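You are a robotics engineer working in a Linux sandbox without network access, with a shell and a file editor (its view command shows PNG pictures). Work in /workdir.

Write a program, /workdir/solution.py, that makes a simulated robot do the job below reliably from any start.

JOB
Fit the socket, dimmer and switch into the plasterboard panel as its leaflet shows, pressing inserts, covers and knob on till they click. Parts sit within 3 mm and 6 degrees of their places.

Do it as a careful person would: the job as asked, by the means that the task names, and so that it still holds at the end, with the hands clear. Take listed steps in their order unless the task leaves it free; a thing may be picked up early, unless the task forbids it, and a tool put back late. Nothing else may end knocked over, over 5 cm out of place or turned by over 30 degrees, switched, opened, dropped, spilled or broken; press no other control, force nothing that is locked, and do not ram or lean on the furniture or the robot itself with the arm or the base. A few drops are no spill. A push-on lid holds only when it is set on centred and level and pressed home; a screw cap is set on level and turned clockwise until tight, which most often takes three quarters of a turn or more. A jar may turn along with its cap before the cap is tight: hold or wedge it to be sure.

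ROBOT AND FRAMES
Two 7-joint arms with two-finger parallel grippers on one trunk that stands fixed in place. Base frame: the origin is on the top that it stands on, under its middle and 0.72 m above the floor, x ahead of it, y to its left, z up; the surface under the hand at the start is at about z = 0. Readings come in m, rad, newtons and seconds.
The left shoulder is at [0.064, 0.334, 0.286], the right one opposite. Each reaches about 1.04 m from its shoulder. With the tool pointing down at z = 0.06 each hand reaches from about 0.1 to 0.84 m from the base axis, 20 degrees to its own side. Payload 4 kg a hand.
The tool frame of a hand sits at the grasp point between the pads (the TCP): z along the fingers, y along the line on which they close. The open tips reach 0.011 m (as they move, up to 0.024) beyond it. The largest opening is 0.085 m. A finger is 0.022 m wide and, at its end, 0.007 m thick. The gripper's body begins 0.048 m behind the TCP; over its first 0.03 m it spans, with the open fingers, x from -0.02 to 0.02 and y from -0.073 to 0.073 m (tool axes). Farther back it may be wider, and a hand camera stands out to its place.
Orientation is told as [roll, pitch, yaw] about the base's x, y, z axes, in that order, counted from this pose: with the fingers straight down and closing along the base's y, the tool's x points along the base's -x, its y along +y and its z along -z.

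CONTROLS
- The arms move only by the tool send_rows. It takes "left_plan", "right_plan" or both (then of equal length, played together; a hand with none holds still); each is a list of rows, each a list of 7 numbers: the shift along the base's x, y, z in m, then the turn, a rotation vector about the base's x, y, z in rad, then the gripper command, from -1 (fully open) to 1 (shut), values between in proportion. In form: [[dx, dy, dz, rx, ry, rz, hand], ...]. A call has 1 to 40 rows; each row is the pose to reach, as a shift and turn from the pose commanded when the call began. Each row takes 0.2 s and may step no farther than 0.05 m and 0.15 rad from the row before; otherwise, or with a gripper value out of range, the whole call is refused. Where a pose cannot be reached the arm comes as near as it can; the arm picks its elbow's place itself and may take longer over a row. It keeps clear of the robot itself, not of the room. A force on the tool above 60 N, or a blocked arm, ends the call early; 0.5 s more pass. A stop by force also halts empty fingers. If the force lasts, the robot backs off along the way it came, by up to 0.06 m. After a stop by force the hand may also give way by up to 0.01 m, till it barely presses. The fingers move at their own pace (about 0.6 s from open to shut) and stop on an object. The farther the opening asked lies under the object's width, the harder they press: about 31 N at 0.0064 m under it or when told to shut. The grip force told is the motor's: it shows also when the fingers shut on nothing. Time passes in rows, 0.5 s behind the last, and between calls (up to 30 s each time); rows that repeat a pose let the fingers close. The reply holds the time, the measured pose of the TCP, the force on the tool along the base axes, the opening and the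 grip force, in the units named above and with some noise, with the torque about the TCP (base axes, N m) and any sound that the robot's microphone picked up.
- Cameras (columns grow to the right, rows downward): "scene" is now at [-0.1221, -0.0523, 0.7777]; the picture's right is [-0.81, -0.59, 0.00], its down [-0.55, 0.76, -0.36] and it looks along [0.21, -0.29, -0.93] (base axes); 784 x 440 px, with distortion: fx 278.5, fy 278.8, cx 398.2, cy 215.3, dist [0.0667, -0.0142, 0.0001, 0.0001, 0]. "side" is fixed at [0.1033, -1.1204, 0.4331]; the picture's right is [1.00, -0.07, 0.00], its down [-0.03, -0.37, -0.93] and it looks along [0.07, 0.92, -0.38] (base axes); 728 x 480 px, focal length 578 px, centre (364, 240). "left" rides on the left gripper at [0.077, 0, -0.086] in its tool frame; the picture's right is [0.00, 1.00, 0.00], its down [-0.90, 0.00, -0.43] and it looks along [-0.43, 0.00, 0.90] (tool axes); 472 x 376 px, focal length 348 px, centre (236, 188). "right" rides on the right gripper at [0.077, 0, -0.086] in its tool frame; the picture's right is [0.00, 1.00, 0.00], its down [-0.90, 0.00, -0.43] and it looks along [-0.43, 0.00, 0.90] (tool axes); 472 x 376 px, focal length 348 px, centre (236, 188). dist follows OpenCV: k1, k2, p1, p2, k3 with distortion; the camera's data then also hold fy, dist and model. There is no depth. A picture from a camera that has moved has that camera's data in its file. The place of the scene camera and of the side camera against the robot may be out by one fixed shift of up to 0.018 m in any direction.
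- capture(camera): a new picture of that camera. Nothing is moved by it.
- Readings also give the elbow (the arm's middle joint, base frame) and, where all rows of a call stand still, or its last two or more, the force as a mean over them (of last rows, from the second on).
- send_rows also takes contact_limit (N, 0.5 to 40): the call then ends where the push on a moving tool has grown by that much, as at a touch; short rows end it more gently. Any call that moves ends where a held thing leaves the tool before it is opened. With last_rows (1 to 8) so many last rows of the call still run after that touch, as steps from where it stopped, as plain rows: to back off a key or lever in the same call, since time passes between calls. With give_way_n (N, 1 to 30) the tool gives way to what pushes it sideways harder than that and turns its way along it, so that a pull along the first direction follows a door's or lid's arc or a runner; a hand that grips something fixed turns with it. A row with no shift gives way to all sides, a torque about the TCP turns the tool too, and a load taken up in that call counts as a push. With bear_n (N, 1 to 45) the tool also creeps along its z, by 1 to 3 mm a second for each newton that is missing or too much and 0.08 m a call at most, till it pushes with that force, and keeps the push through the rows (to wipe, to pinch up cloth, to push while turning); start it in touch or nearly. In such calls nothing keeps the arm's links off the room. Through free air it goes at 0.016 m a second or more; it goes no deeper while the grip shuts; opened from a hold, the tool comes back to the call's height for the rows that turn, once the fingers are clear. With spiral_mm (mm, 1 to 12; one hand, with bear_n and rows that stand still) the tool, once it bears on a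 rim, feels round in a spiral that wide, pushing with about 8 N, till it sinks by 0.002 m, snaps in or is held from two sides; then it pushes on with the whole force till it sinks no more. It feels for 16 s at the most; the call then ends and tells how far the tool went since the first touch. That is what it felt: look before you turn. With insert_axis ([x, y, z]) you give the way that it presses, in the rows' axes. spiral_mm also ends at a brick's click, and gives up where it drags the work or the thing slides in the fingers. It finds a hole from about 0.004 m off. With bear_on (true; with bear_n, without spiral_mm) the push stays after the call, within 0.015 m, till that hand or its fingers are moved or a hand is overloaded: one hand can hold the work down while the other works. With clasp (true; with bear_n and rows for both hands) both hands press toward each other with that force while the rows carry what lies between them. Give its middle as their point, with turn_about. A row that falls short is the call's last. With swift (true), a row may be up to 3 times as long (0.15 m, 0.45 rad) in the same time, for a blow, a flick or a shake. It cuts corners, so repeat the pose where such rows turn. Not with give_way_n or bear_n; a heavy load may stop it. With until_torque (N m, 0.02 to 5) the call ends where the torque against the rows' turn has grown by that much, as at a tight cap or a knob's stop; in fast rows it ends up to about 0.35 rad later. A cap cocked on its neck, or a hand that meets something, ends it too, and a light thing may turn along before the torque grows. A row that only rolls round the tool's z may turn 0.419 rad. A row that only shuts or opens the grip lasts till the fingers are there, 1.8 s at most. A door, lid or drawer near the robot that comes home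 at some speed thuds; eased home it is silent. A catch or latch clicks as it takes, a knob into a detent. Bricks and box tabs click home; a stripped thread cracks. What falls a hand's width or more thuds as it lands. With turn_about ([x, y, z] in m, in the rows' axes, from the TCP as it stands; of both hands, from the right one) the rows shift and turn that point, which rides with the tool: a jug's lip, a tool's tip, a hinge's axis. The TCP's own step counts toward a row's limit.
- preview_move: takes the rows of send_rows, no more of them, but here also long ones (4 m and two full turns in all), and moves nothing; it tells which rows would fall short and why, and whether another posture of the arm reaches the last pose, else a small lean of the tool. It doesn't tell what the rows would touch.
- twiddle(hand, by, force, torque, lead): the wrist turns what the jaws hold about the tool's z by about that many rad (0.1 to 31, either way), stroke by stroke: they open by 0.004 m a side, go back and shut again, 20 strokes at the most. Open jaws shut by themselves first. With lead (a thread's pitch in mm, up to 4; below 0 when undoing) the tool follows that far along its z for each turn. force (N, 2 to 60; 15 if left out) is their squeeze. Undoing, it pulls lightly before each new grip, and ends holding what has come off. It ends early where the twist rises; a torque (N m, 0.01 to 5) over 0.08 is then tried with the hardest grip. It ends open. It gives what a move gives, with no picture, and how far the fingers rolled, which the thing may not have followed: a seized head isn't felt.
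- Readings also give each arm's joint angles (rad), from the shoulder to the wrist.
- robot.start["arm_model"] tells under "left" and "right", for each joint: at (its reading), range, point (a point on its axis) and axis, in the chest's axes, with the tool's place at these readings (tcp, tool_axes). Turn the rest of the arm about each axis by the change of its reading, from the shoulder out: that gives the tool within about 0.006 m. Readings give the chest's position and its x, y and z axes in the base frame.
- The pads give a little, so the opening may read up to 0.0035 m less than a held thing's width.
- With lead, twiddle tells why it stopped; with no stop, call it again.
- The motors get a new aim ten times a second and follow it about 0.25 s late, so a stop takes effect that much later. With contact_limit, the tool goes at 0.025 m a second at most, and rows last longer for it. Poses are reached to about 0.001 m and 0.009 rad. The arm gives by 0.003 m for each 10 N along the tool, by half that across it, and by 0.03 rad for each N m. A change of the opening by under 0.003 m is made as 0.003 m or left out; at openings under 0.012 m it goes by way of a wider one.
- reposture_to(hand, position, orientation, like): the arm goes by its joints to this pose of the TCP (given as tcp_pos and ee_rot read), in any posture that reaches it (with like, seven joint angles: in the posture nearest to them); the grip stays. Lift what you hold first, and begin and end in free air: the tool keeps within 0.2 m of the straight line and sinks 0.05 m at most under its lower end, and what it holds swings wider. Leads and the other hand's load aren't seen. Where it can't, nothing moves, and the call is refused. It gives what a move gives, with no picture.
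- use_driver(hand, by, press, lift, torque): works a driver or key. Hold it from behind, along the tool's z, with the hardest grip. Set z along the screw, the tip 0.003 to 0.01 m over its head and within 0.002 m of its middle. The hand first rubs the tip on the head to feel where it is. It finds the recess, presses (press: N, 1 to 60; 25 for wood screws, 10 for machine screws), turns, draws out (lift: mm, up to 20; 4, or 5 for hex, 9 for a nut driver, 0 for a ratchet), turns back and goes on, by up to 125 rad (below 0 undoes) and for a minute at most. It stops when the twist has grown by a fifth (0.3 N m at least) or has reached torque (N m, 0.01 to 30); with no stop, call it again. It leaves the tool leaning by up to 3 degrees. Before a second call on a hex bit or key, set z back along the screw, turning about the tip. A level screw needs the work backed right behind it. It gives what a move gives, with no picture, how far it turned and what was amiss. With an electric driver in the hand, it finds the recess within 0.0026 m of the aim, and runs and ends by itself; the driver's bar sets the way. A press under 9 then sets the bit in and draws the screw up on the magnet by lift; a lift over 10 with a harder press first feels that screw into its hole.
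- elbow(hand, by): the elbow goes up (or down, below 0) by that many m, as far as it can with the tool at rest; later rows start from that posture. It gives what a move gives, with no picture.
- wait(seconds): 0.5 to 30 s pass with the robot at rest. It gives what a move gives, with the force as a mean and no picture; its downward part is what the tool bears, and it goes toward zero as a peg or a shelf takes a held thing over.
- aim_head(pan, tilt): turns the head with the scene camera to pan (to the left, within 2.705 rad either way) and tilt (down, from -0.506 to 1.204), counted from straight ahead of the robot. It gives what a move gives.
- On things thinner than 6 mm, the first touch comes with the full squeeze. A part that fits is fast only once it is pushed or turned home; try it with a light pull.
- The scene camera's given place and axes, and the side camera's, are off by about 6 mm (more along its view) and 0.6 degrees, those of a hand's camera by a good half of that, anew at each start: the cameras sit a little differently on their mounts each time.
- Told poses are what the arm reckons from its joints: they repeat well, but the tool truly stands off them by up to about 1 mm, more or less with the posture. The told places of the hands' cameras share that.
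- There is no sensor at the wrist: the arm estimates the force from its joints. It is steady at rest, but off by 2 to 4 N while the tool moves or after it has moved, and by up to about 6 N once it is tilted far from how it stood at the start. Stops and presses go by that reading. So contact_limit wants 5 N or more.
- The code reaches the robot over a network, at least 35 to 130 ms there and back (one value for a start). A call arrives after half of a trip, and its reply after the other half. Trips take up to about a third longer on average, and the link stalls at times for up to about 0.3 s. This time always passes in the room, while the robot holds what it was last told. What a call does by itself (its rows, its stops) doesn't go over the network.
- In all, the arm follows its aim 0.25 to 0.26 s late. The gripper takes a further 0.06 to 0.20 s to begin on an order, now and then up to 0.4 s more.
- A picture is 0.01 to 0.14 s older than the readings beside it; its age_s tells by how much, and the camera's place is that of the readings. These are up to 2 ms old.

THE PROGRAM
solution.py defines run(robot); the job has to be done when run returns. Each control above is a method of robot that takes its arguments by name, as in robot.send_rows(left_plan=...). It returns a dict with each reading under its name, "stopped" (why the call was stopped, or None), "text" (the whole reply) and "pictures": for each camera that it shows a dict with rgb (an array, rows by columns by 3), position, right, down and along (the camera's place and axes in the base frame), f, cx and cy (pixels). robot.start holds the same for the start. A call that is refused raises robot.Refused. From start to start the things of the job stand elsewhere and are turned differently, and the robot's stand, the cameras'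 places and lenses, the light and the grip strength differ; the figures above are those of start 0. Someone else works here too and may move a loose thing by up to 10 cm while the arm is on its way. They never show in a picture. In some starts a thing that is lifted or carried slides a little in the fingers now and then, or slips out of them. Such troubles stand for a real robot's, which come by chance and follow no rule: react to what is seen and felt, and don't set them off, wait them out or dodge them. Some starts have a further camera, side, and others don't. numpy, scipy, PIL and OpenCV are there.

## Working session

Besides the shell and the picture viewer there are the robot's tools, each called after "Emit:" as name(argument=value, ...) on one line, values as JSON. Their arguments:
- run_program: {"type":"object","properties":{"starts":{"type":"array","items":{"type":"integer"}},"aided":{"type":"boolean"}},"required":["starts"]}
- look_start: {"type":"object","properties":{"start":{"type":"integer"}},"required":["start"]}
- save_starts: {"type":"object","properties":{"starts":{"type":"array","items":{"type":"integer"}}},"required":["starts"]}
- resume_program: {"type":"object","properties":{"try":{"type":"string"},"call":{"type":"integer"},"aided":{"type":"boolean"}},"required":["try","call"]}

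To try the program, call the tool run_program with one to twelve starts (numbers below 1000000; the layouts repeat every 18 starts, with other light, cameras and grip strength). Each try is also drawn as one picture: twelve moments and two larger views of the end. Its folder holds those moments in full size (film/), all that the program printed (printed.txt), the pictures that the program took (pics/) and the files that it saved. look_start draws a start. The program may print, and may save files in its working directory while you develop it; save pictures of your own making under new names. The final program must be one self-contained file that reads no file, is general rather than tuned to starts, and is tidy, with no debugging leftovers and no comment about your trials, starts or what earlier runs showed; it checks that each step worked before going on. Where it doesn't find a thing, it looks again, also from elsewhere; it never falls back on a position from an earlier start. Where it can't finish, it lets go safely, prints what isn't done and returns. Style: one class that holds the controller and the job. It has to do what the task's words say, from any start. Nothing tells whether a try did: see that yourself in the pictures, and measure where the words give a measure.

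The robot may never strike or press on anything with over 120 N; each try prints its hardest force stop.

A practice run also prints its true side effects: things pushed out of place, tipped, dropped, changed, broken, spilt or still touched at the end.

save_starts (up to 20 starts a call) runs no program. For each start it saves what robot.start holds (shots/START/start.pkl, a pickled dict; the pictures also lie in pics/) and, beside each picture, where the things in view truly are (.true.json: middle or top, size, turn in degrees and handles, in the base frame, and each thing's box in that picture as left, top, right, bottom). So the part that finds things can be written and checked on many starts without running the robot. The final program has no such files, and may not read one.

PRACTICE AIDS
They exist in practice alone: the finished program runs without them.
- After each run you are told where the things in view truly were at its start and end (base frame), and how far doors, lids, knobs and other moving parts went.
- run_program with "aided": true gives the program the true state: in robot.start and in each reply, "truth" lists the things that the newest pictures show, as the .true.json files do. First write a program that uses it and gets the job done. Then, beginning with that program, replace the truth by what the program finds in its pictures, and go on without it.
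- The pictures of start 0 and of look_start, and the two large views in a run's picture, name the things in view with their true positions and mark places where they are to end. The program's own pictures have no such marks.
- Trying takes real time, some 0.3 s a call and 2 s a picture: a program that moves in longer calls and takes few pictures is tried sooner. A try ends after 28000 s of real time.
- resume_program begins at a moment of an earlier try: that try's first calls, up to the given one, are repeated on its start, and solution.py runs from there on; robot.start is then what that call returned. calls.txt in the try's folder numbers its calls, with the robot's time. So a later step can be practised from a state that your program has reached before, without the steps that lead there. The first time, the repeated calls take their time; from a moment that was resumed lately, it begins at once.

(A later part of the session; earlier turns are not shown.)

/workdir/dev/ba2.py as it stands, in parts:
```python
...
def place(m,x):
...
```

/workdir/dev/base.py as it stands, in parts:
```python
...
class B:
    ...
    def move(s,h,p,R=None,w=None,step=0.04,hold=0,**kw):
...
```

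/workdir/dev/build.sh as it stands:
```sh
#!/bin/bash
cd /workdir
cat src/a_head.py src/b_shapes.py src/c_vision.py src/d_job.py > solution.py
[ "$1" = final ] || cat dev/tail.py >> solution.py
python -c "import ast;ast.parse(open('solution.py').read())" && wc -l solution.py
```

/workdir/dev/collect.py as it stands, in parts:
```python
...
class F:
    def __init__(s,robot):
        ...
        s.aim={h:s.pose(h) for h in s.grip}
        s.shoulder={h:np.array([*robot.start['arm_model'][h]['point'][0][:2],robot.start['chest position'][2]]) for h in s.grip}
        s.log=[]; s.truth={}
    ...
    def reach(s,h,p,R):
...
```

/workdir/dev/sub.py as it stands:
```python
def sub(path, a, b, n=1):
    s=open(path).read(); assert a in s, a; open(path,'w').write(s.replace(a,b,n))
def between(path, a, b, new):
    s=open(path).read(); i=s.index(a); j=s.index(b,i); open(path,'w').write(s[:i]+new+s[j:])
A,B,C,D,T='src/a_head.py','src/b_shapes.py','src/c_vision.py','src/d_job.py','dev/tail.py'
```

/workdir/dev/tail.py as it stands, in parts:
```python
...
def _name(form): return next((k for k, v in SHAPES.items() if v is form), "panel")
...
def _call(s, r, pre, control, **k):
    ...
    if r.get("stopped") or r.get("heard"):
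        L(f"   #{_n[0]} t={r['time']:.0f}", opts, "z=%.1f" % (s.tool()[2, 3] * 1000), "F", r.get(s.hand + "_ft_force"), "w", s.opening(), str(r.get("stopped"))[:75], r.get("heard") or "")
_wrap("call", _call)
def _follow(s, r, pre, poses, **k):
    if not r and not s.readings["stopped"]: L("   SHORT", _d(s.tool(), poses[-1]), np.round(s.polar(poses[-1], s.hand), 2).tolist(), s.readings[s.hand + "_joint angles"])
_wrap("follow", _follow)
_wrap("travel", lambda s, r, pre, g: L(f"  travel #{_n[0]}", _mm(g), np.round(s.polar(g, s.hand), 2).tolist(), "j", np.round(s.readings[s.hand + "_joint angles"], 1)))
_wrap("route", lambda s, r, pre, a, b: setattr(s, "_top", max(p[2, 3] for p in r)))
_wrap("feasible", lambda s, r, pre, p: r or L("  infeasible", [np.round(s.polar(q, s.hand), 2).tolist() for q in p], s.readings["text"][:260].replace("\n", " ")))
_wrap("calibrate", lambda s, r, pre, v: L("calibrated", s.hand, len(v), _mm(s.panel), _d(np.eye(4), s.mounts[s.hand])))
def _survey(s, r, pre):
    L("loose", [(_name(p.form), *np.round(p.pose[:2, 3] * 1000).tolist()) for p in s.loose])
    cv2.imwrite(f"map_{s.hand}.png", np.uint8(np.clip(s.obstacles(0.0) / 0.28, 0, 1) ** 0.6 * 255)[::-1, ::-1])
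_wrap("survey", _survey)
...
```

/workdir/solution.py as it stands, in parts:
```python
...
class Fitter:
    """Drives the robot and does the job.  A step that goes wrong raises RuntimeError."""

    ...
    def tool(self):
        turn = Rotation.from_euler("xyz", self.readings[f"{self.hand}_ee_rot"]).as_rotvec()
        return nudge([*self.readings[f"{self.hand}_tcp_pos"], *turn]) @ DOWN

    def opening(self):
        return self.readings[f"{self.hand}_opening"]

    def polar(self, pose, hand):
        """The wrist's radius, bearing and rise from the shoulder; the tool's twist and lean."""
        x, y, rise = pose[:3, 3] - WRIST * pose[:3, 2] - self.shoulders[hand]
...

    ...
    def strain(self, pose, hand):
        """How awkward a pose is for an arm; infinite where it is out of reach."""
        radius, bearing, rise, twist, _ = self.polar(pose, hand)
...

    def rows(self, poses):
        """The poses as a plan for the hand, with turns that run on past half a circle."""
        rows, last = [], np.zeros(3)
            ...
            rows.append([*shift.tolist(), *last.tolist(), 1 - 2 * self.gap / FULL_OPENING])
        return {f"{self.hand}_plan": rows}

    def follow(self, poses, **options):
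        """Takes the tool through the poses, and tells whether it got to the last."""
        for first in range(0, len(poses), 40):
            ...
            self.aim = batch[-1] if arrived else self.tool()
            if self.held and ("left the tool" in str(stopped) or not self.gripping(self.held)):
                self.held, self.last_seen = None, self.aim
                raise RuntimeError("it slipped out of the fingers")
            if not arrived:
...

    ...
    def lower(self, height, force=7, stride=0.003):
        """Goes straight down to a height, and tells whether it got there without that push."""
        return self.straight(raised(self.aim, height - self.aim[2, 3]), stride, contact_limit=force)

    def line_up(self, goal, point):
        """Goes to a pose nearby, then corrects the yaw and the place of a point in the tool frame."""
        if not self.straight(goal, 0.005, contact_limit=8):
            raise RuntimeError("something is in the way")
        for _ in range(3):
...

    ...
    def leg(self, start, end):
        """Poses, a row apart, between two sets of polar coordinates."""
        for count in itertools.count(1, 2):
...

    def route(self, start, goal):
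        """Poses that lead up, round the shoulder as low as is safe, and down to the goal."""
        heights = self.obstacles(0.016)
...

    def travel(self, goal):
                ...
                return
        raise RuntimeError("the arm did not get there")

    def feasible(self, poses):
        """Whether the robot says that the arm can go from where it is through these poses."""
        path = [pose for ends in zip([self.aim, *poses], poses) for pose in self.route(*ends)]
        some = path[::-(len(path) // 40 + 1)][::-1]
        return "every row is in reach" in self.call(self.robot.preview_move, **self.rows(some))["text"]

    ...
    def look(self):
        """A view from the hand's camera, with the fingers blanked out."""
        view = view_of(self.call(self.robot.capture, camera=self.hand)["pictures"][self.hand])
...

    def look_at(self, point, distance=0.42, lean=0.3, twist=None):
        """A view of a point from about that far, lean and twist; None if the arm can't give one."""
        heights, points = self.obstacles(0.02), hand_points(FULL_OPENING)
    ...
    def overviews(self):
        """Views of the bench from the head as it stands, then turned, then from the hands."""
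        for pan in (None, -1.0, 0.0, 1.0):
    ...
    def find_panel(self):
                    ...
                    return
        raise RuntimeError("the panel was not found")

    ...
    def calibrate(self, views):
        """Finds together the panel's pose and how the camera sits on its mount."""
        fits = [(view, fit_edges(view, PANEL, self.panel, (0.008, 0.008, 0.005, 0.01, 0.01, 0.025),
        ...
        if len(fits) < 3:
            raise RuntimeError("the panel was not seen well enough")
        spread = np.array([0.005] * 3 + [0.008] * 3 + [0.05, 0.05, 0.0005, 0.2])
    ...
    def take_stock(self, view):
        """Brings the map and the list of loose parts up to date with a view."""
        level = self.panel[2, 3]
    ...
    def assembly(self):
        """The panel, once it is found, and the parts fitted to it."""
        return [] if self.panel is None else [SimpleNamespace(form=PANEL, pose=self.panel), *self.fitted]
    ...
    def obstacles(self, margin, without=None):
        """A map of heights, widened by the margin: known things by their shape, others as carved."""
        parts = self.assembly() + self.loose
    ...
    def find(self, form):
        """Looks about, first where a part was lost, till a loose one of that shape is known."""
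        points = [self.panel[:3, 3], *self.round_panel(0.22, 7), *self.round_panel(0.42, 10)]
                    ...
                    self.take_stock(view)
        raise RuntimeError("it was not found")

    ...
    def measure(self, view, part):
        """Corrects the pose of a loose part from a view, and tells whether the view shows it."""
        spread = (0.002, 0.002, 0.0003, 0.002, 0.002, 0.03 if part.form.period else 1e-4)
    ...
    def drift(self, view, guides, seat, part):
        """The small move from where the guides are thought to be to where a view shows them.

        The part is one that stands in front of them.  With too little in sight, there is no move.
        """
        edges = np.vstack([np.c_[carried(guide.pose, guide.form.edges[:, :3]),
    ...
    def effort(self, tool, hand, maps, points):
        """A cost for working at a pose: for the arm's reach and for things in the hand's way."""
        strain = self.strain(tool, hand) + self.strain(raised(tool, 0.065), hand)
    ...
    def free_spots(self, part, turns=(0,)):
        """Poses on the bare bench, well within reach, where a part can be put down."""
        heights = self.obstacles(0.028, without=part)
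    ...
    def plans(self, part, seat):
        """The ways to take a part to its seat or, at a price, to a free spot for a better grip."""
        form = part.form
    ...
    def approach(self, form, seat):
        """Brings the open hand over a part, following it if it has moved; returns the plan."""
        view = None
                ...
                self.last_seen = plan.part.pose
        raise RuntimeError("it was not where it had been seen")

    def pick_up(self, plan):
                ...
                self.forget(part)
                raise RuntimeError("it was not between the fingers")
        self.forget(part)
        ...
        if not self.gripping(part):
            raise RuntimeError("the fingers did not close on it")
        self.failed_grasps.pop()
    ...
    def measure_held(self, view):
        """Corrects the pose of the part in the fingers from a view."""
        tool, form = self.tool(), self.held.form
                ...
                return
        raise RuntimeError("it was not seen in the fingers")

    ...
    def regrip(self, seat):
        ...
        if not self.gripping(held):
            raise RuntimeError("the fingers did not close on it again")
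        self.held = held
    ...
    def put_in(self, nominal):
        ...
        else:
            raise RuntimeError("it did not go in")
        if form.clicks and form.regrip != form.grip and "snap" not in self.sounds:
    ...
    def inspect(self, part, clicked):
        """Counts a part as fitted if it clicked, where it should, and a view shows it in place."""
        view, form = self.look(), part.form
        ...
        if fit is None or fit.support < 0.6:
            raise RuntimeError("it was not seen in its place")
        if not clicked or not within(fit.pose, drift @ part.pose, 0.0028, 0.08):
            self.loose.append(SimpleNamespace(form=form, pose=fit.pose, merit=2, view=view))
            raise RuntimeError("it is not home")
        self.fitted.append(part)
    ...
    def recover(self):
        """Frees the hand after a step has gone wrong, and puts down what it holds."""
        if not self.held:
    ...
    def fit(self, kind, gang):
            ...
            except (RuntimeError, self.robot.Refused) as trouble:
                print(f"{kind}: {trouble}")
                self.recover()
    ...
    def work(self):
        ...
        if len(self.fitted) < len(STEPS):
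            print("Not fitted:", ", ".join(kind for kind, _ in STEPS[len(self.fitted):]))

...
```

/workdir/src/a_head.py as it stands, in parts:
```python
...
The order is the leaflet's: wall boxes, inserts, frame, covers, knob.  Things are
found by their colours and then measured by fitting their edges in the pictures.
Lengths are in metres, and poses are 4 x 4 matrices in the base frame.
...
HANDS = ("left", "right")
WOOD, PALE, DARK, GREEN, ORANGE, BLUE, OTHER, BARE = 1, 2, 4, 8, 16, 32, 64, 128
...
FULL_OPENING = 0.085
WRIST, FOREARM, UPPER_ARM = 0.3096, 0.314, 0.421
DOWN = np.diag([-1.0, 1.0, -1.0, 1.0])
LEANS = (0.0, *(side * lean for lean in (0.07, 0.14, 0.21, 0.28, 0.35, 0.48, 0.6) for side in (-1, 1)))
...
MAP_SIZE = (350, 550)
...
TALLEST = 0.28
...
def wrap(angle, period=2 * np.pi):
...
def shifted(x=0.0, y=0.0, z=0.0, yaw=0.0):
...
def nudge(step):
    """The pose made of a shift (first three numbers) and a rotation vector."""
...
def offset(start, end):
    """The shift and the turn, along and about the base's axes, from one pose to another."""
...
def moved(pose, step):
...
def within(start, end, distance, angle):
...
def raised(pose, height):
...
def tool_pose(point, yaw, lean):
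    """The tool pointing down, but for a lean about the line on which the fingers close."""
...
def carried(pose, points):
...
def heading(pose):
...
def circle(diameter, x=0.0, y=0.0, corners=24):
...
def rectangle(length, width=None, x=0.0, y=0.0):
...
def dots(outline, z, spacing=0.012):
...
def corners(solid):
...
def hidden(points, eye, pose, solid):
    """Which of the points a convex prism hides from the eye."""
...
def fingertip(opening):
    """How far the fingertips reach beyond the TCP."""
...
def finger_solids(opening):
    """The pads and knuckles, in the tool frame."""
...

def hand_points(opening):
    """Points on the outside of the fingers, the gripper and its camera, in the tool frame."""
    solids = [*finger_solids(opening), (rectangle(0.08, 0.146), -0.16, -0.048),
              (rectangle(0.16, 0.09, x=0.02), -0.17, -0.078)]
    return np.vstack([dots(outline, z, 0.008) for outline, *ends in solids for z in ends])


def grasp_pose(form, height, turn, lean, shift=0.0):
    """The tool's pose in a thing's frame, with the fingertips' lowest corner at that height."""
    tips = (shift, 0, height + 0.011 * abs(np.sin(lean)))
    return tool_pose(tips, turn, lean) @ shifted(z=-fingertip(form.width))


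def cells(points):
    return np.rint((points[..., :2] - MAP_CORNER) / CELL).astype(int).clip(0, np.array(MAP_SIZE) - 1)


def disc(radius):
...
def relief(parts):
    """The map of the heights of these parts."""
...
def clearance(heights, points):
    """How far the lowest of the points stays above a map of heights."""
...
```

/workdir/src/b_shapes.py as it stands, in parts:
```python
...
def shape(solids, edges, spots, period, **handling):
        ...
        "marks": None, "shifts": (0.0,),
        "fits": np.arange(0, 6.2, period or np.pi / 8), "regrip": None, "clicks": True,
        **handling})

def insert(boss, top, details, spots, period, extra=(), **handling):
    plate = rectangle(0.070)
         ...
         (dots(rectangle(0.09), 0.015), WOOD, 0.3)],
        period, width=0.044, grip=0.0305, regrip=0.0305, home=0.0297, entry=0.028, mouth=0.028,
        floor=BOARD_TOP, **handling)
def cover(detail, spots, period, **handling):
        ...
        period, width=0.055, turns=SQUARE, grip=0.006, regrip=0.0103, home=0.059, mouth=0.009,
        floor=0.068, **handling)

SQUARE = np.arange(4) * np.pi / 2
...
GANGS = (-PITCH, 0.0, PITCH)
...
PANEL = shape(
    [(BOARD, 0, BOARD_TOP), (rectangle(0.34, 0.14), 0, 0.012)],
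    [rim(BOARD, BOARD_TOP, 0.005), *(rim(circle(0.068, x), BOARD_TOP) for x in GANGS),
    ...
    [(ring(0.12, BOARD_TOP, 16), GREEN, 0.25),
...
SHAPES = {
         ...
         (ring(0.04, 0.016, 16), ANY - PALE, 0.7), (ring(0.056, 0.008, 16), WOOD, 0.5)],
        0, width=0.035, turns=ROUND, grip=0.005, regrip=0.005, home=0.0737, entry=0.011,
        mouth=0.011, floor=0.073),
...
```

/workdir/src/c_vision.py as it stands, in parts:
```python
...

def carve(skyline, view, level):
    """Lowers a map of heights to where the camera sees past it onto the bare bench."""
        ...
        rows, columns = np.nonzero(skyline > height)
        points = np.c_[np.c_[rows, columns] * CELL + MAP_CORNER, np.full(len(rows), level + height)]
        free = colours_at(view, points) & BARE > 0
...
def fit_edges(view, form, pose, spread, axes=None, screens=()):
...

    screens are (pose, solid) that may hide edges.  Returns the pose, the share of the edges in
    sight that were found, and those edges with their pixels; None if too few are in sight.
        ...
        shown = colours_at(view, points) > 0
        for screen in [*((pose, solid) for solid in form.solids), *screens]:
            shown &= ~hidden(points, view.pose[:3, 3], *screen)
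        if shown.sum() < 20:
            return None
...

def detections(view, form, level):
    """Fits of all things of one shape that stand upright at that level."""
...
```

```bash
cd /workdir && cat > src/d_job.py <<'E'
class Fitter:
    """Drives the robot and does the job.  A step that goes wrong raises RuntimeError."""

    def __init__(self, robot):
        self.robot = robot
        self.readings = dict(robot.start)
        self.shoulders = {hand: np.array([*robot.start["arm_model"][hand]["point"][0][:2],
                                          robot.start["chest position"][2]]) for hand in HANDS}
        self.hand = self.aim = self.panel = self.held = self.last_seen = None
        self.gap = FULL_OPENING
        self.sounds = ""
        self.mount = np.eye(4)
        self.skyline = np.full(MAP_SIZE, TALLEST, np.float32)
        self.loose, self.fitted, self.failed_grasps = [], [], []

    # The arm

    def call(self, control, **arguments):
        reply = control(**arguments)
        self.readings.update(reply)
        self.sounds += str(reply.get("heard") or "")
        return reply

    def tool(self):
        turn = Rotation.from_euler("xyz", self.readings[f"{self.hand}_ee_rot"]).as_rotvec()
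        return nudge([*self.readings[f"{self.hand}_tcp_pos"], *turn]) @ DOWN

    def opening(self):
        return self.readings[f"{self.hand}_opening"]

    def gripping(self, part):
        return abs(self.opening() - part.form.width) < 0.003

    def use(self, hand):
        self.hand = hand
        self.aim = self.tool()

    def polar(self, pose):
        """The wrist's radius, bearing and rise from the shoulder; the tool's twist and lean."""
        x, y, rise = pose[:3, 3] - WRIST * pose[:3, 2] - self.shoulders[self.hand]
        bearing = np.arctan2(y, x)
        return np.array([np.hypot(x, y), bearing, rise, wrap(heading(pose) - bearing - np.pi),
                         np.arcsin(pose[2, 0])])

    def from_polar(self, radius, bearing, rise, twist, lean):
        wrist = self.shoulders[self.hand] + (radius * np.cos(bearing), radius * np.sin(bearing), rise)
        return tool_pose(wrist, bearing + twist + np.pi, lean) @ shifted(z=WRIST)

    def strain(self, pose):
        """How awkward a pose is for the arm; infinite where it is out of reach."""
        radius, bearing, rise, twist, _ = self.polar(pose)
        nearest, farthest = wrist_radii(rise)
        spare = min(radius - nearest, farthest - radius)
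        if spare < 0 or abs(twist) > 2.65 or abs(bearing) > 2.3:
            return np.inf
        return 8 * max(0.012 - spare, 0) + 0.01 * twist ** 2 + 0.3 * max(abs(twist) - 2.2, 0)

    def rows(self, poses):
        """The poses as a plan for the hand, with turns that run on past half a circle."""
        rows, last = [], np.zeros(3)
        for pose in poses:
            shift, turn = np.split(offset(self.aim, pose), 2)
            other = turn * (1 - 2 * np.pi / max(np.linalg.norm(turn), 1e-6))
            last = min(turn, other, key=lambda way: np.linalg.norm(way - last))
            rows.append([*shift.tolist(), *last.tolist(), 1 - 2 * self.gap / FULL_OPENING])
        return {f"{self.hand}_plan": rows}

    def follow(self, poses, **options):
        """Takes the tool through the poses, and tells whether it got to the last."""
        for first in range(0, len(poses), 40):
            batch = poses[first:first + 40]
            stopped = self.call(self.robot.send_rows, **self.rows(batch), **options)["stopped"]
            arrived = not stopped and within(self.tool(), batch[-1], 0.004, 0.05)
            pushing = not stopped and "contact_limit" in options
            self.aim = batch[-1] if arrived or pushing else self.tool()
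            if self.held and ("left the tool" in str(stopped) or not self.gripping(self.held)):
                self.held, self.last_seen = None, self.aim
                raise RuntimeError("it slipped out of the fingers")
            if not arrived:
                return False
        return True

    def straight(self, goal, stride=0.02, **options):
        step = offset(self.aim, goal)
        count = int(max(np.linalg.norm(step[:3]) / stride, np.linalg.norm(step[3:]) / 0.1)) + 1
        poses = [moved(self.aim, step * row / count) for row in range(1, count + 1)]
        return self.follow([*poses, goal], **options)

    def rise(self, height):
        self.straight(raised(self.aim, height), 0.01)

    def lower(self, height, force=7, stride=0.002):
        """Goes straight down to a height, and tells whether it got there without that push."""
        return self.straight(raised(self.aim, height - self.aim[2, 3]), stride, contact_limit=force)

    def line_up(self, goal, point):
        """Goes to a pose nearby, then corrects the yaw and the place of a point in the tool frame."""
        if not self.straight(goal, 0.004, contact_limit=8):
            raise RuntimeError("something is in the way")
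        for _ in range(3):
            miss = offset(self.tool() @ point, goal @ point) * (1, 1, 1, 0, 0, 1)
            if np.linalg.norm(miss[:2]) < 0.00025 and abs(miss[2]) < 0.0006 and abs(miss[5]) < 0.006:
                return
            self.aim = moved(goal, -0.6 * miss)
            self.straight(goal)

    def set_gap(self, gap):
        self.gap = min(gap, FULL_OPENING)
        self.follow([self.aim, self.aim])

    def leg(self, start, end):
        """Poses, a row apart, between two sets of polar coordinates."""
        for count in itertools.count(1, 2):
            shares = np.linspace(0, 1, count + 1)
            shares = (shares + shares ** 2 * (3 - 2 * shares)) / 2
            poses = [self.from_polar(*(start + share * (end - start))) for share in shares]
            if all(within(*pair, 0.04, 0.13) for pair in zip(poses, poses[1:])):
                return poses[1:]

    def route(self, start, goal):
        """Poses that lead up, round the shoulder as low as is safe, and down to the goal."""
        points = hand_points(self.opening())
        if self.held:
            points = np.vstack([points, carried(self.held.pose, self.held.form.edges[:, :3])])
        ends = [self.polar(pose) for pose in (start, goal)]
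        for level, margin in ((0.115, 0.016), (0.115, 0.004), (0.14, 0.016), (0.18, 0.016),
                              (0.23, 0.016), (TALLEST + 0.02, 0.0)):
            tops = [end.copy() for end in ends]
            for top, pose in zip(tops, (start, goal)):
                top[2] += max(level - carried(pose, points)[:, 2].min(), 0)
                top[0] = np.clip(top[0], *wrist_radii(top[2]))
            crossing, heights = self.leg(*tops), self.obstacles(margin)
            if all(clearance(heights, carried(pose, points)) > 0.012 for pose in crossing):
                break
        return [*self.leg(ends[0], tops[0]), *crossing, *self.leg(tops[1], ends[1]), goal]

    def travel(self, goal):
        if self.follow(self.route(self.aim, goal)):
            return
        if not self.readings["stopped"]:
            self.call(self.robot.elbow, hand=self.hand, by=0.3)
            if self.follow(self.route(self.aim, goal)):
                return
        raise RuntimeError("the arm did not get there")

    def feasible(self, poses):
        """Whether the robot says that the arm can go from where it is through these poses."""
        path = [pose for ends in zip([self.aim, *poses], poses) for pose in self.route(*ends)]
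        some = path[::-(len(path) // 40 + 1)][::-1]
        return "every row is in reach" in self.call(self.robot.preview_move, **self.rows(some))["text"]

    def park(self):
        side = np.sign(self.shoulders[self.hand][1])
        self.travel(self.from_polar(0.34, 0.6 * side, TALLEST + 0.07, 0, 0))

    # Looking

    def look(self):
        """A view from the hand's camera, with the fingers blanked out."""
        view = view_of(self.call(self.robot.capture, camera=self.hand)["pictures"][self.hand])
        view.pose = view.told @ self.mount
        fingers = np.zeros_like(view.colours)
        for solid in finger_solids(self.opening()):
            pixels = project(view, carried(self.tool(), corners(solid)))
            cv2.fillConvexPoly(fingers, cv2.convexHull(np.int32(pixels)), 1)
        view.colours[cv2.dilate(fingers, np.ones((21, 21))) > 0] = 0
        return view

    def look_at(self, point, distance, lean=0.3, twist=None):
        """A view of a point from about that far, lean and twist; None if the arm can't give one."""
        heights, points = self.obstacles(0.02), hand_points(FULL_OPENING)
        weight, twist = (0.2, self.polar(self.aim)[3] / 2) if twist is None else (1, twist)
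        standoff = shifted(0.33 * distance - 0.077, 0, 0.086 - 0.944 * distance)
        options = []
        for yaw, tilt in itertools.product(np.arange(24) * np.pi / 12, np.arange(-1, 5) * 0.15):
            pose = tool_pose(point, yaw, tilt) @ standoff
            cost = self.strain(pose) + 2 * abs(tilt - lean) + weight * abs(self.polar(pose)[3] - twist)
            if cost < np.inf and clearance(heights, carried(pose, points)) > 0.01:
                options.append((cost, pose))
        for _, pose in sorted(options, key=lambda option: option[0])[:5]:
            if self.feasible([pose]):
                self.travel(pose)
                return self.look()
        return None

    def overviews(self):
        """Views of the bench from the head as it stands, then turned, then from the hands."""
        for pan in (None, -1.0, 0.0, 1.0):
            if pan is not None:
                self.call(self.robot.aim_head, pan=pan, tilt=1.1)
            yield view_of(self.call(self.robot.capture, camera="scene")["pictures"]["scene"])
        for hand, x, y in itertools.product(HANDS, (0.25, 0.5), (0.0, 0.25, 0.5)):
            self.use(hand)
            view = self.look_at((x, y * np.sign(self.shoulders[hand][1]), 0), 0.5)
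            self.park()
            if view:
                yield view

    def find_panel(self):
        for view in self.overviews():
            for pose in sightings(view, PANEL):
                fit = fit_edges(view, PANEL, pose, (0.006, 0.006, 0.001, 0.001, 0.001, 0.04))
                if fit and fit.support > 0.55:
                    self.panel = shifted(*fit.pose[:2, 3], 0, heading(fit.pose))
                    return
        raise RuntimeError("the panel was not found")

    def round_panel(self, radius, count):
        return np.c_[circle(2 * radius, *self.panel[:2, 3], corners=count), np.zeros(count)]

    def survey(self):
        """Looks at the panel and round it, to calibrate the camera and to find the parts."""
        requests = [(point, 0.44) for point in self.round_panel(0.25, 7)]
        requests += [(self.panel[:3, 3], *angle) for angle in (
            (0.36, 0.0, 2.2), (0.27, 0.3, 0.8), (0.36, 0.3, -0.8), (0.27, 0.0, -2.2))]
        views = []
        for request in requests:
            view = self.look_at(*request)
            if view:
                carve(self.skyline, view)
                views.append(view)
        self.calibrate(views)
        self.skyline[:] = TALLEST
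        for view in views:
            view.pose = view.told @ self.mount
            self.take_stock(view)

    def calibrate(self, views):
        """Finds together the panel's pose and how the camera sits on its mount."""
        spread = (0.008, 0.008, 0.005, 0.01, 0.01, 0.025)
        fits = [(view, fit_edges(view, PANEL, self.panel, spread)) for view in views]
        fits = [(view, fit) for view, fit in fits if fit and fit.support > 0.6 and len(fit.points) > 80]
        if len(fits) < 3:
            raise RuntimeError("the panel was not seen well enough")
        scale = np.array([0.005] * 3 + [0.008] * 3 + [0.05, 0.05, 0.2])

        def poses(values):
            return nudge(values[:6]), self.panel @ shifted(*values[6:8], yaw=values[8])

        def misses(values):
            mount, panel = poses(values)
            return np.concatenate([values / scale, *(
                ((project(view, carried(panel, fit.points), view.told @ mount) - fit.pixels)
                 * fit.normals).sum(axis=1) for view, fit in fits)])

        self.mount, self.panel = poses(least_squares(misses, 0 * scale, x_scale=0.01, loss="soft_l1").x)

    def take_stock(self, view):
        """Brings the map and the list of loose parts up to date with a view."""
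        carve(self.skyline, view)
        self.loose = [part for part in self.loose if np.mean(
            colours_at(view, carried(part.pose, part.form.spots[0][0])) & WOOD) < 0.7]
        to_panel = np.linalg.inv(self.panel)
        for kind in dict(STEPS[len(self.fitted):]):
            form = SHAPES[kind]
            for fit in detections(view, form):
                if all(abs(carried(to_panel, fit.pose[:3, 3])[:2]) < (0.17, 0.08)):
                    continue
                rivals = [part for part in self.loose if within(part.pose, fit.pose, 0.03, 4)]
                if all(part.form is form or part.merit < fit.merit for part in rivals):
                    self.forget(*rivals)
                    self.loose.append(thing(form, fit.pose, merit=fit.merit, view=view))

    def forget(self, *parts):
        self.loose = [part for part in self.loose if all(part is not gone for gone in parts)]

    def assembly(self):
        """The panel, once it is found, and the parts fitted to it."""
        return [] if self.panel is None else [thing(PANEL, self.panel), *self.fitted]

    def obstacles(self, margin, without=None):
        """A map of heights, widened by the margin: known things by their shape, others as carved."""
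        parts = self.assembly() + self.loose
        unknown = np.where(cv2.dilate(relief(parts), disc(0.012)) > 0, 0, self.skyline)
        unknown = cv2.morphologyEx(unknown, cv2.MORPH_OPEN, disc(0.008))
        known = relief([part for part in parts if part is not without])
        return cv2.dilate(np.maximum(known, unknown), disc(margin))

    def find(self, form):
        """Looks about, first where a part was lost, till a loose one of that shape is known."""
        points = [self.panel[:3, 3], *self.round_panel(0.22, 7), *self.round_panel(0.42, 10)]
        if self.last_seen is not None:
            points.insert(0, self.last_seen[:3, 3] * (1, 1, 0))
        while not any(part.form is form for part in self.loose):
            if not points:
                raise RuntimeError("it was not found")
            view = self.look_at(points.pop(0), 0.38)
            if view:
                self.take_stock(view)

    def measure(self, view, part):
        """Corrects the pose of a loose part from a view, and tells whether the view shows it."""
        spread = (0.002, 0.002, 0.0003, 0.002, 0.002, 0.03 if part.form.period else 1e-4)
        fit = fit_edges(view, part.form, part.pose, spread)
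        if fit is None or fit.support < 0.72:
            return False
        part.pose, part.view = fit.pose, view
        return True

    def measure_held(self, view):
        """Corrects the pose of the part in the fingers from a view."""
        tool, form = self.tool(), self.held.form
        axes = shifted(*carried(tool, np.array([0, 0, fingertip(form.width)])), heading(tool))
        for spread in ((0.0015, 0.0005, 0.001, 0.005, 0.02, 0.01),
                       (0.006, 0.001, 0.006, 0.02, 0.15, 0.03)):
            fit = fit_edges(view, form, tool @ self.held.pose, spread, axes)
            if fit and fit.support > 0.72:
                self.held.pose = np.linalg.inv(tool) @ fit.pose
                return
        raise RuntimeError("it was not seen in the fingers")

    def drift(self, view, guides, seat, part):
        """The small move from where the guides are thought to be to where a view shows them.

        The part is one that stands in front of them.  With too little in sight, there is no move.
        """
        edges = np.vstack([np.c_[carried(guide.pose, guide.form.edges[:, :3]),
                                 guide.form.edges[:, 3:] @ guide.pose[:3, :3].T] for guide in guides])
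        fit = fit_edges(view, SimpleNamespace(edges=edges, solids=()), np.eye(4),
                        (0.0007, 0.0007, 0.0002, 0.001, 0.001, 0.004), seat, [*self.assembly(), part])
        return fit.pose if fit and fit.support > 0.6 and len(fit.points) > 60 else np.eye(4)

    # Planning

    def maps(self, without=None):
        return [self.obstacles(margin, without) for margin in (0.004, 0.012)]

    def effort(self, tool, maps, points):
        """A cost for working at a pose: for the arm's reach and for things in the hand's way."""
        strain = self.strain(tool) + self.strain(raised(tool, 0.065))
        if strain == np.inf:
            return strain
        tight, roomy = (max(-clearance(heights, carried(tool, points)), 0) for heights in maps)
        return strain + 4 * (tight > 0.001) + 20 * tight + 0.3 * (roomy > 0.001) + 2 * roomy

    def free_spots(self, part, turns=(0,)):
        """Poses on the bare bench, well within reach, where a part can be put down."""
        heights = self.obstacles(0.028, without=part)
        outline = part.form.edges[:, :3] * (1, 1, 0)
        spots = [shifted(x, y, 0, heading(part.pose) + turn)
                 for radius in (0.16, 0.22, 0.28, 0.34) for x, y, _ in self.round_panel(radius, 24)
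                 if 0.3 < np.linalg.norm(self.shoulders[self.hand][:2] - (x, y)) < 0.6 for turn in turns]
        return [spot for spot in spots if clearance(heights, carried(spot, outline)) > -0.01]

    def plans(self, part, seat):
        """The ways to take a part to its seat or, at a price, to a free spot for a better grip."""
        form, maps = part.form, self.maps(part)
        opened, closed = (hand_points(min(form.width + play, FULL_OPENING)) for play in (0.018, 0.006))
        seats = [seat @ shifted(yaw=turn) for turn in form.fits]
        spots = self.free_spots(part)[:12]
        standoff = max(form.floor + 0.003 - form.home - form.grip, 0)
        for turn, lean, shift in itertools.product(form.turns, LEANS, form.shifts):
            grasp = grasp_pose(form, form.grip, turn, lean, shift)
            tool = part.pose @ grasp
            cost = self.effort(tool, maps, opened) + 1.5 * abs(lean) + 10 * abs(shift)
            if cost == np.inf:
                continue
            cost -= 0.3 * within(self.aim, raised(tool, form.hover), 0.012, 0.2)
            cost += 2 * sum(within(tool, failed, 0.015, 0.3) for failed in self.failed_grasps)
            for goal in seats if abs(lean) < 0.36 else ():
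                turning = abs(wrap(heading(goal) - heading(part.pose))) * (3 if form.period else 0.1)
                extra = self.effort(raised(goal @ grasp, standoff), maps, closed) + turning
                yield SimpleNamespace(cost=cost + extra, part=part, grasp=grasp, goal=goal, final=True)
            for goal in spots:
                extra = self.effort(goal @ grasp, maps, closed) + 2
                yield SimpleNamespace(cost=cost + extra, part=part, grasp=grasp, goal=goal, final=False)

    def choose(self, form, seat):
        """The best plan for any loose part of that shape."""
        self.find(form)
        plans = [plan for part in self.loose if part.form is form
                 for plan in self.plans(part, seat) if plan.cost < np.inf]
        for plan in sorted(plans, key=lambda plan: plan.cost)[:40]:
            if self.feasible([plan.part.pose @ plan.grasp, plan.goal @ plan.grasp]):
                return plan
        raise RuntimeError("it is out of reach")

    # Handling

    def approach(self, form, seat):
        """Brings the open hand over a part, following it if it has moved; returns the plan."""
        view = None
        for _ in range(7):
            plan = self.choose(form, seat)
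            hover = raised(plan.part.pose @ plan.grasp, form.hover)
            if view and plan.part.view is view and within(self.aim, hover, 0.012, 0.2):
                return plan
            self.gap = FULL_OPENING
            self.travel(hover)
            view = self.look()
            self.take_stock(view)
            if any(part is plan.part for part in self.loose) and not self.measure(view, plan.part):
                self.forget(plan.part)
                self.last_seen = plan.part.pose
        raise RuntimeError("it was not where it had been seen")

    def pick_up(self, plan):
        part, form = plan.part, plan.part.form
        tips = shifted(z=fingertip(form.width))
        self.gap = min(form.width + 0.018, FULL_OPENING)
        self.failed_grasps.append(part.pose @ plan.grasp)
        self.last_seen = part.pose
        for height in (form.height - form.grip + 0.003, 0.0):
            self.line_up(raised(part.pose @ plan.grasp, height), tips)
            if not self.measure(self.look(), part):
                self.forget(part)
                raise RuntimeError("it was not between the fingers")
        self.forget(part)
        self.set_gap(0.0)
        if not self.gripping(part):
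            raise RuntimeError("the fingers did not close on it")
        self.failed_grasps.pop()
        self.skyline[cv2.dilate(relief([part]), disc(0.012)) > 0] = 0
        self.held = thing(form, np.linalg.inv(plan.grasp), origin=part.pose)
        self.rise(0.03)

    def sight(self, seat):
        """From over the seat, measures the held part and its place; returns the seat as seen."""
        form = self.held.form
        for _ in range(3):
            before = self.held.pose
            self.travel(raised(seat @ np.linalg.inv(before), form.entry + 0.018))
            view = self.look()
            self.measure_held(view)
            if within(before, self.held.pose, 0.002, 0.04):
                break
        guides = [part for part in self.fitted if part.form is SHAPES.get(form.guide)] or self.assembly()
        return self.drift(view, guides, seat, thing(form, self.tool() @ self.held.pose)) @ seat

    def lower_in(self, seat):
        """Lowers the held part into its seat till it or the fingers touch; tells if it went in."""
        form, goal = self.held.form, seat @ np.linalg.inv(self.held.pose)
        inside = goal[2, 3] + form.mouth - min(0.003, 0.4 * form.mouth)
        self.line_up(raised(goal, form.mouth + 0.003), self.held.pose)
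        self.lower(goal[2, 3] - 0.004)
        if self.tool()[2, 3] > inside:
            self.follow([self.aim] * 5, bear_n=10, spiral_mm=4, insert_axis=[0, 0, -1])
            self.lower(goal[2, 3] - 0.004)
        return self.tool()[2, 3] < inside

    def let_go(self):
        form, self.held = self.held.form, None
        self.set_gap(form.width + 0.007)

    def regrip(self, form, seat):
        """Takes a part that rests in its seat so high up that it can go home in the fingers."""
        maps, points = self.maps(), hand_points(form.width + 0.006)
        grasp = min((grasp_pose(form, form.regrip, turn, lean) for turn in SQUARE for lean in LEANS),
                    key=lambda grasp: self.effort(raised(seat @ grasp, 0.002), maps, points) + 3 * abs(grasp[2, 0]))
        self.travel(raised(seat @ grasp, 0.03))
        self.line_up(raised(seat @ grasp, 0.002), shifted(z=fingertip(form.width)))
        self.lower(self.aim[2, 3] - 0.012, stride=0.001)
        self.rise(fingertip(form.width) - fingertip(self.opening()) + 0.0025)
        self.set_gap(0.0)
        if not self.gripping(thing(form, seat)):
            raise RuntimeError("the fingers did not close on it again")
        self.held = thing(form, np.linalg.inv(grasp), origin=seat)

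    def press_home(self):
        for force in (22, 30, 38):
            if "snap" not in self.sounds:
                self.lower(self.aim[2, 3] - 0.03, force, 0.0015)
        return "snap" in self.sounds

    def put_in(self, nominal):
        form = self.held.form
        self.sounds = ""
        for _ in range(3):
            seat = self.sight(nominal)
            if self.lower_in(seat):
                break
            self.rise(form.entry + 0.01 - form.mouth)
        else:
            raise RuntimeError("it did not go in")
        if form.regrip and "snap" not in self.sounds:
            self.let_go()
            self.rise(0.03)
            self.regrip(form, seat)
        clicked = not form.clicks or self.press_home()
        self.let_go()
        self.rise(0.045)
        self.set_gap(FULL_OPENING)
        self.inspect(thing(form, nominal), clicked)

    def inspect(self, part, clicked):
        """Counts a part as fitted if it clicked, where it should, and a view shows it in place."""
        view, form = self.look(), part.form
        seat = self.drift(view, self.assembly(), part.pose, part) @ part.pose
        spread = (0.0015, 0.0015, 0.002, 0.02, 0.02, 0.02 if form.period else 1e-4)
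        fit = fit_edges(view, form, seat, spread, screens=self.assembly())
        self.last_seen = part.pose
        if fit is None or fit.support < 0.6:
            raise RuntimeError("it was not seen in its place")
        if not clicked or not within(fit.pose, seat, 0.0028, 0.08):
            self.loose.append(thing(form, fit.pose, merit=2, view=view))
            raise RuntimeError("it is not home")
        self.fitted.append(part)

    def put_down(self, spot):
        form, goal = self.held.form, spot @ np.linalg.inv(self.held.pose)
        self.travel(raised(goal, 0.03))
        self.lower(goal[2, 3] - 0.003)
        self.let_go()
        self.rise(form.height + 0.02)
        self.loose.append(thing(form, spot, merit=2, view=None))

    def recover(self):
        """Frees the hand after a step has gone wrong, and puts down what it holds."""
        if not self.held:
            self.set_gap(self.opening() + 0.008 if self.opening() > 0.02 else self.gap)
        self.rise(max(0.16 - self.aim[2, 3], 0))
        if self.held:
            part = thing(self.held.form, self.tool() @ self.held.pose)
            maps, points = self.maps(), hand_points(part.form.width + 0.006)
            grasp = np.linalg.inv(self.held.pose)
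            spots = [self.held.origin, *self.free_spots(part, SQUARE)]
            self.put_down(min(spots, key=lambda spot: self.effort(spot @ grasp, maps, points)))

    # The job

    def fit(self, kind, gang):
        form = SHAPES[kind]
        for _ in range(6):
            try:
                if self.held:
                    self.recover()
                plan = self.approach(form, self.panel @ shifted(GANGS[gang], 0, form.home))
                self.pick_up(plan)
                if plan.final:
                    self.put_in(plan.goal)
                    return True
                self.put_down(plan.goal)
            except (RuntimeError, self.robot.Refused) as trouble:
                print(f"{kind}: {trouble}")
                self.recover()
        return False

    def work(self):
        for hand in HANDS:
            self.use(hand)
            self.park()
        self.find_panel()
        self.use(min(HANDS, key=lambda hand: np.linalg.norm(self.shoulders[hand] - self.panel[:3, 3])))
        self.survey()
        for step in STEPS:
            if not self.fit(*step):
                break
        self.park()
        if len(self.fitted) < len(STEPS):
            print("Not fitted:", ", ".join(kind for kind, _ in STEPS[len(self.fitted):]))


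def run(robot):
    Fitter(robot).work()
E
python - <<'E'
exec(open('/workdir/dev/sub.py').read())
between(A,'def hand_points(','def grasp_pose(','''def hand_points(opening):
    """Points on the outside of the fingers, the gripper and its camera, in the tool frame."""
    solids = [*finger_solids(opening), (rectangle(0.04, max(opening + 0.062, 0.125)), -0.1, -0.048),
              (rectangle(0.1, 0.09, x=-0.01), -0.16, -0.075), (rectangle(0.04, x=0.08), -0.12, -0.078),
              (rectangle(0.09, x=0.045), -0.17, -0.13)]
    return np.vstack([dots(outline, z, 0.008) for outline, *ends in solids for z in ends])


def wrist_radii(rise):
    """The nearest to the shoulder and the farthest that the wrist goes at ease, at that rise."""
    folded = max(0.258 ** 2 - rise ** 2, 0) ** 0.5
    upright = max(FOREARM ** 2 - (UPPER_ARM - rise) ** 2, 0) ** 0.5 + 0.015
    return max(folded, upright), max(0.71 ** 2 - rise ** 2, 0) ** 0.5


''')
sub(B,'def insert(','''def thing(form, pose, **more):
    return SimpleNamespace(form=form, pose=pose, **more)


def insert(''')
sub(B,'"regrip": None, "clicks": True,','"regrip": None, "guide": None, "clicks": True,')
sub(B,'grip=0.0305, regrip=0.0305,','grip=0.0305,')
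sub(B,'grip=0.005, regrip=0.005,','grip=0.005,')
sub(B,'floor=0.068, **handling)','floor=0.068, guide="frame", **handling)')
sub(C,'def carve(skyline, view, level):','def carve(skyline, view):')
sub(C,'level + height)]','height)]')
sub(C,'def detections(view, form, level):','def detections(view, form, level=0.0):')
sub(C,'screens are (pose, solid) that may hide edges.','screens are things that may hide edges.')
sub(C,'''        for screen in [*((pose, solid) for solid in form.solids), *screens]:
            shown &= ~hidden(points, view.pose[:3, 3], *screen)
''','''        for screen in [thing(form, pose), *screens]:
            for solid in screen.form.solids:
                shown &= ~hidden(points, view.pose[:3, 3], screen.pose, solid)
''')
s=open(T).read()
s=s.replace('s.polar(poses[-1], s.hand)','s.polar(poses[-1])').replace('s.polar(g, s.hand)','s.polar(g)').replace('s.polar(q, s.hand)','s.polar(q)').replace('s.mounts[s.hand]','s.mount').replace('r.hand, ','')
s=s.replace('''    cv2.imwrite(f"map''','''    pickle.dump(dict(hand=s.hand, shoulders=s.shoulders, panel=s.panel, mount=s.mount, skyline=s.skyline.astype(np.float16), aim=s.aim, loose=[(_name(p.form), p.pose) for p in s.loose]), open("state.pkl", "wb"))
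    cv2.imwrite(f"map''')
s=s.replace('s.readings[s.hand + "_joint angles"])\n_wrap("follow"','s.readings[s.hand + "_joint angles"], "F", s.readings[s.hand + "_ft_force"], s.readings["text"][-200:].replace("\\n", " | "))\n_wrap("follow"')
s=s.replace('"z=%.1f" % (s.tool()[2, 3] * 1000)','"z=%.1f tip=%.1f" % (s.tool()[2, 3] * 1000, 1000 * carried(s.tool(), np.array([[x, 0, fingertip(s.opening())] for x in (-0.011, 0.011)]))[:, 2].min())')
s=s.replace('str(r.get("stopped"))[:75]','str(r.get("stopped")).split("): ")[-1][:40]')
s=s.replace('''s.readings["text"][:260]''','''s.readings["text"].split("(", 1)[-1][:120]''')
open(T,'w').write(s)
E
dev/build.sh
```

```text
1158 solution.py
```

Emit:
run_program(starts=[0])

```text
start 0: the program ran to its end; ended at 634 s after 397 calls; force stops 0; side effects: none; picture: runs/019_start0/film.png
truly, at the start (base frame, m): wall box middle [0.18, -0.077, 0.024], turned -109.0 degrees; wall box middle [0.313, -0.076, 0.024], turned -74.0 degrees; wall box middle [0.496, -0.101, 0.024], turned -74.0 degrees; triple frame middle [0.42, -0.278, 0.006], turned -90.0 degrees; socket insert middle [0.442, -0.521, 0.02], turned -82.0 degrees; dimmer insert middle [0.194, -0.488, 0.028], turned -86.0 degrees; switch insert middle [0.336, -0.509, 0.02], turned -104.0 degrees; socket cover middle [0.272, 0.079, 0.007], turned -79.0 degrees; dimmer cover middle [0.109, -0.565, 0.007], turned -94.0 degrees; switch rocker middle [0.382, 0.022, 0.007], turned -106.0 degrees; dimmer knob middle [0.321, -0.637, 0.008], turned -76.0 degrees; worn stator middle [0.34, 0.155, 0.05], turned -90.0 degrees; panel leaflet middle [0.662, -0.22, 0.133], turned -91.0 degrees; wing nut middle [0.43, 0.17, 0.012], turned -120.0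 degrees; new stator middle [0.24, 0.16, 0.05], turned -90.0 degrees
truly, at the end (base frame, m): wall box middle [0.26, -0.209, 0.034], turned -91.0 degrees; wall box middle [0.26, -0.28, 0.034], turned -92.0 degrees; wall box middle [0.26, -0.351, 0.034], turned 179.0 degrees; triple frame middle [0.26, -0.28, 0.062], turned -90.0 degrees; socket insert middle [0.26, -0.209, 0.05], turned -89.0 degrees; dimmer insert middle [0.26, -0.28, 0.057], turned -89.0 degrees; switch insert middle [0.26, -0.351, 0.05], turned -89.0 degrees; socket cover middle [0.26, -0.209, 0.066], turned -90.0 degrees; dimmer cover middle [0.26, -0.28, 0.066], turned -90.0 degrees; switch rocker middle [0.26, -0.351, 0.066], turned -89.0 degrees; dimmer knob middle [0.26, -0.28, 0.082], turned -71.0 degrees; scrap tray middle [0.275, 0.545, 0.018], turned -90.0 degrees; outlet flange middle [0.405, 0.375, 0.027], turned -87.0 degrees; pump leaflet middle [0.649, 0.335, 0.133], turned -90.0 degrees; wing nut middle [0.43, 0.245, 0.012], turned -70.0 degrees
knob: it was not between the fingers
knob: it was not between the fingers
```

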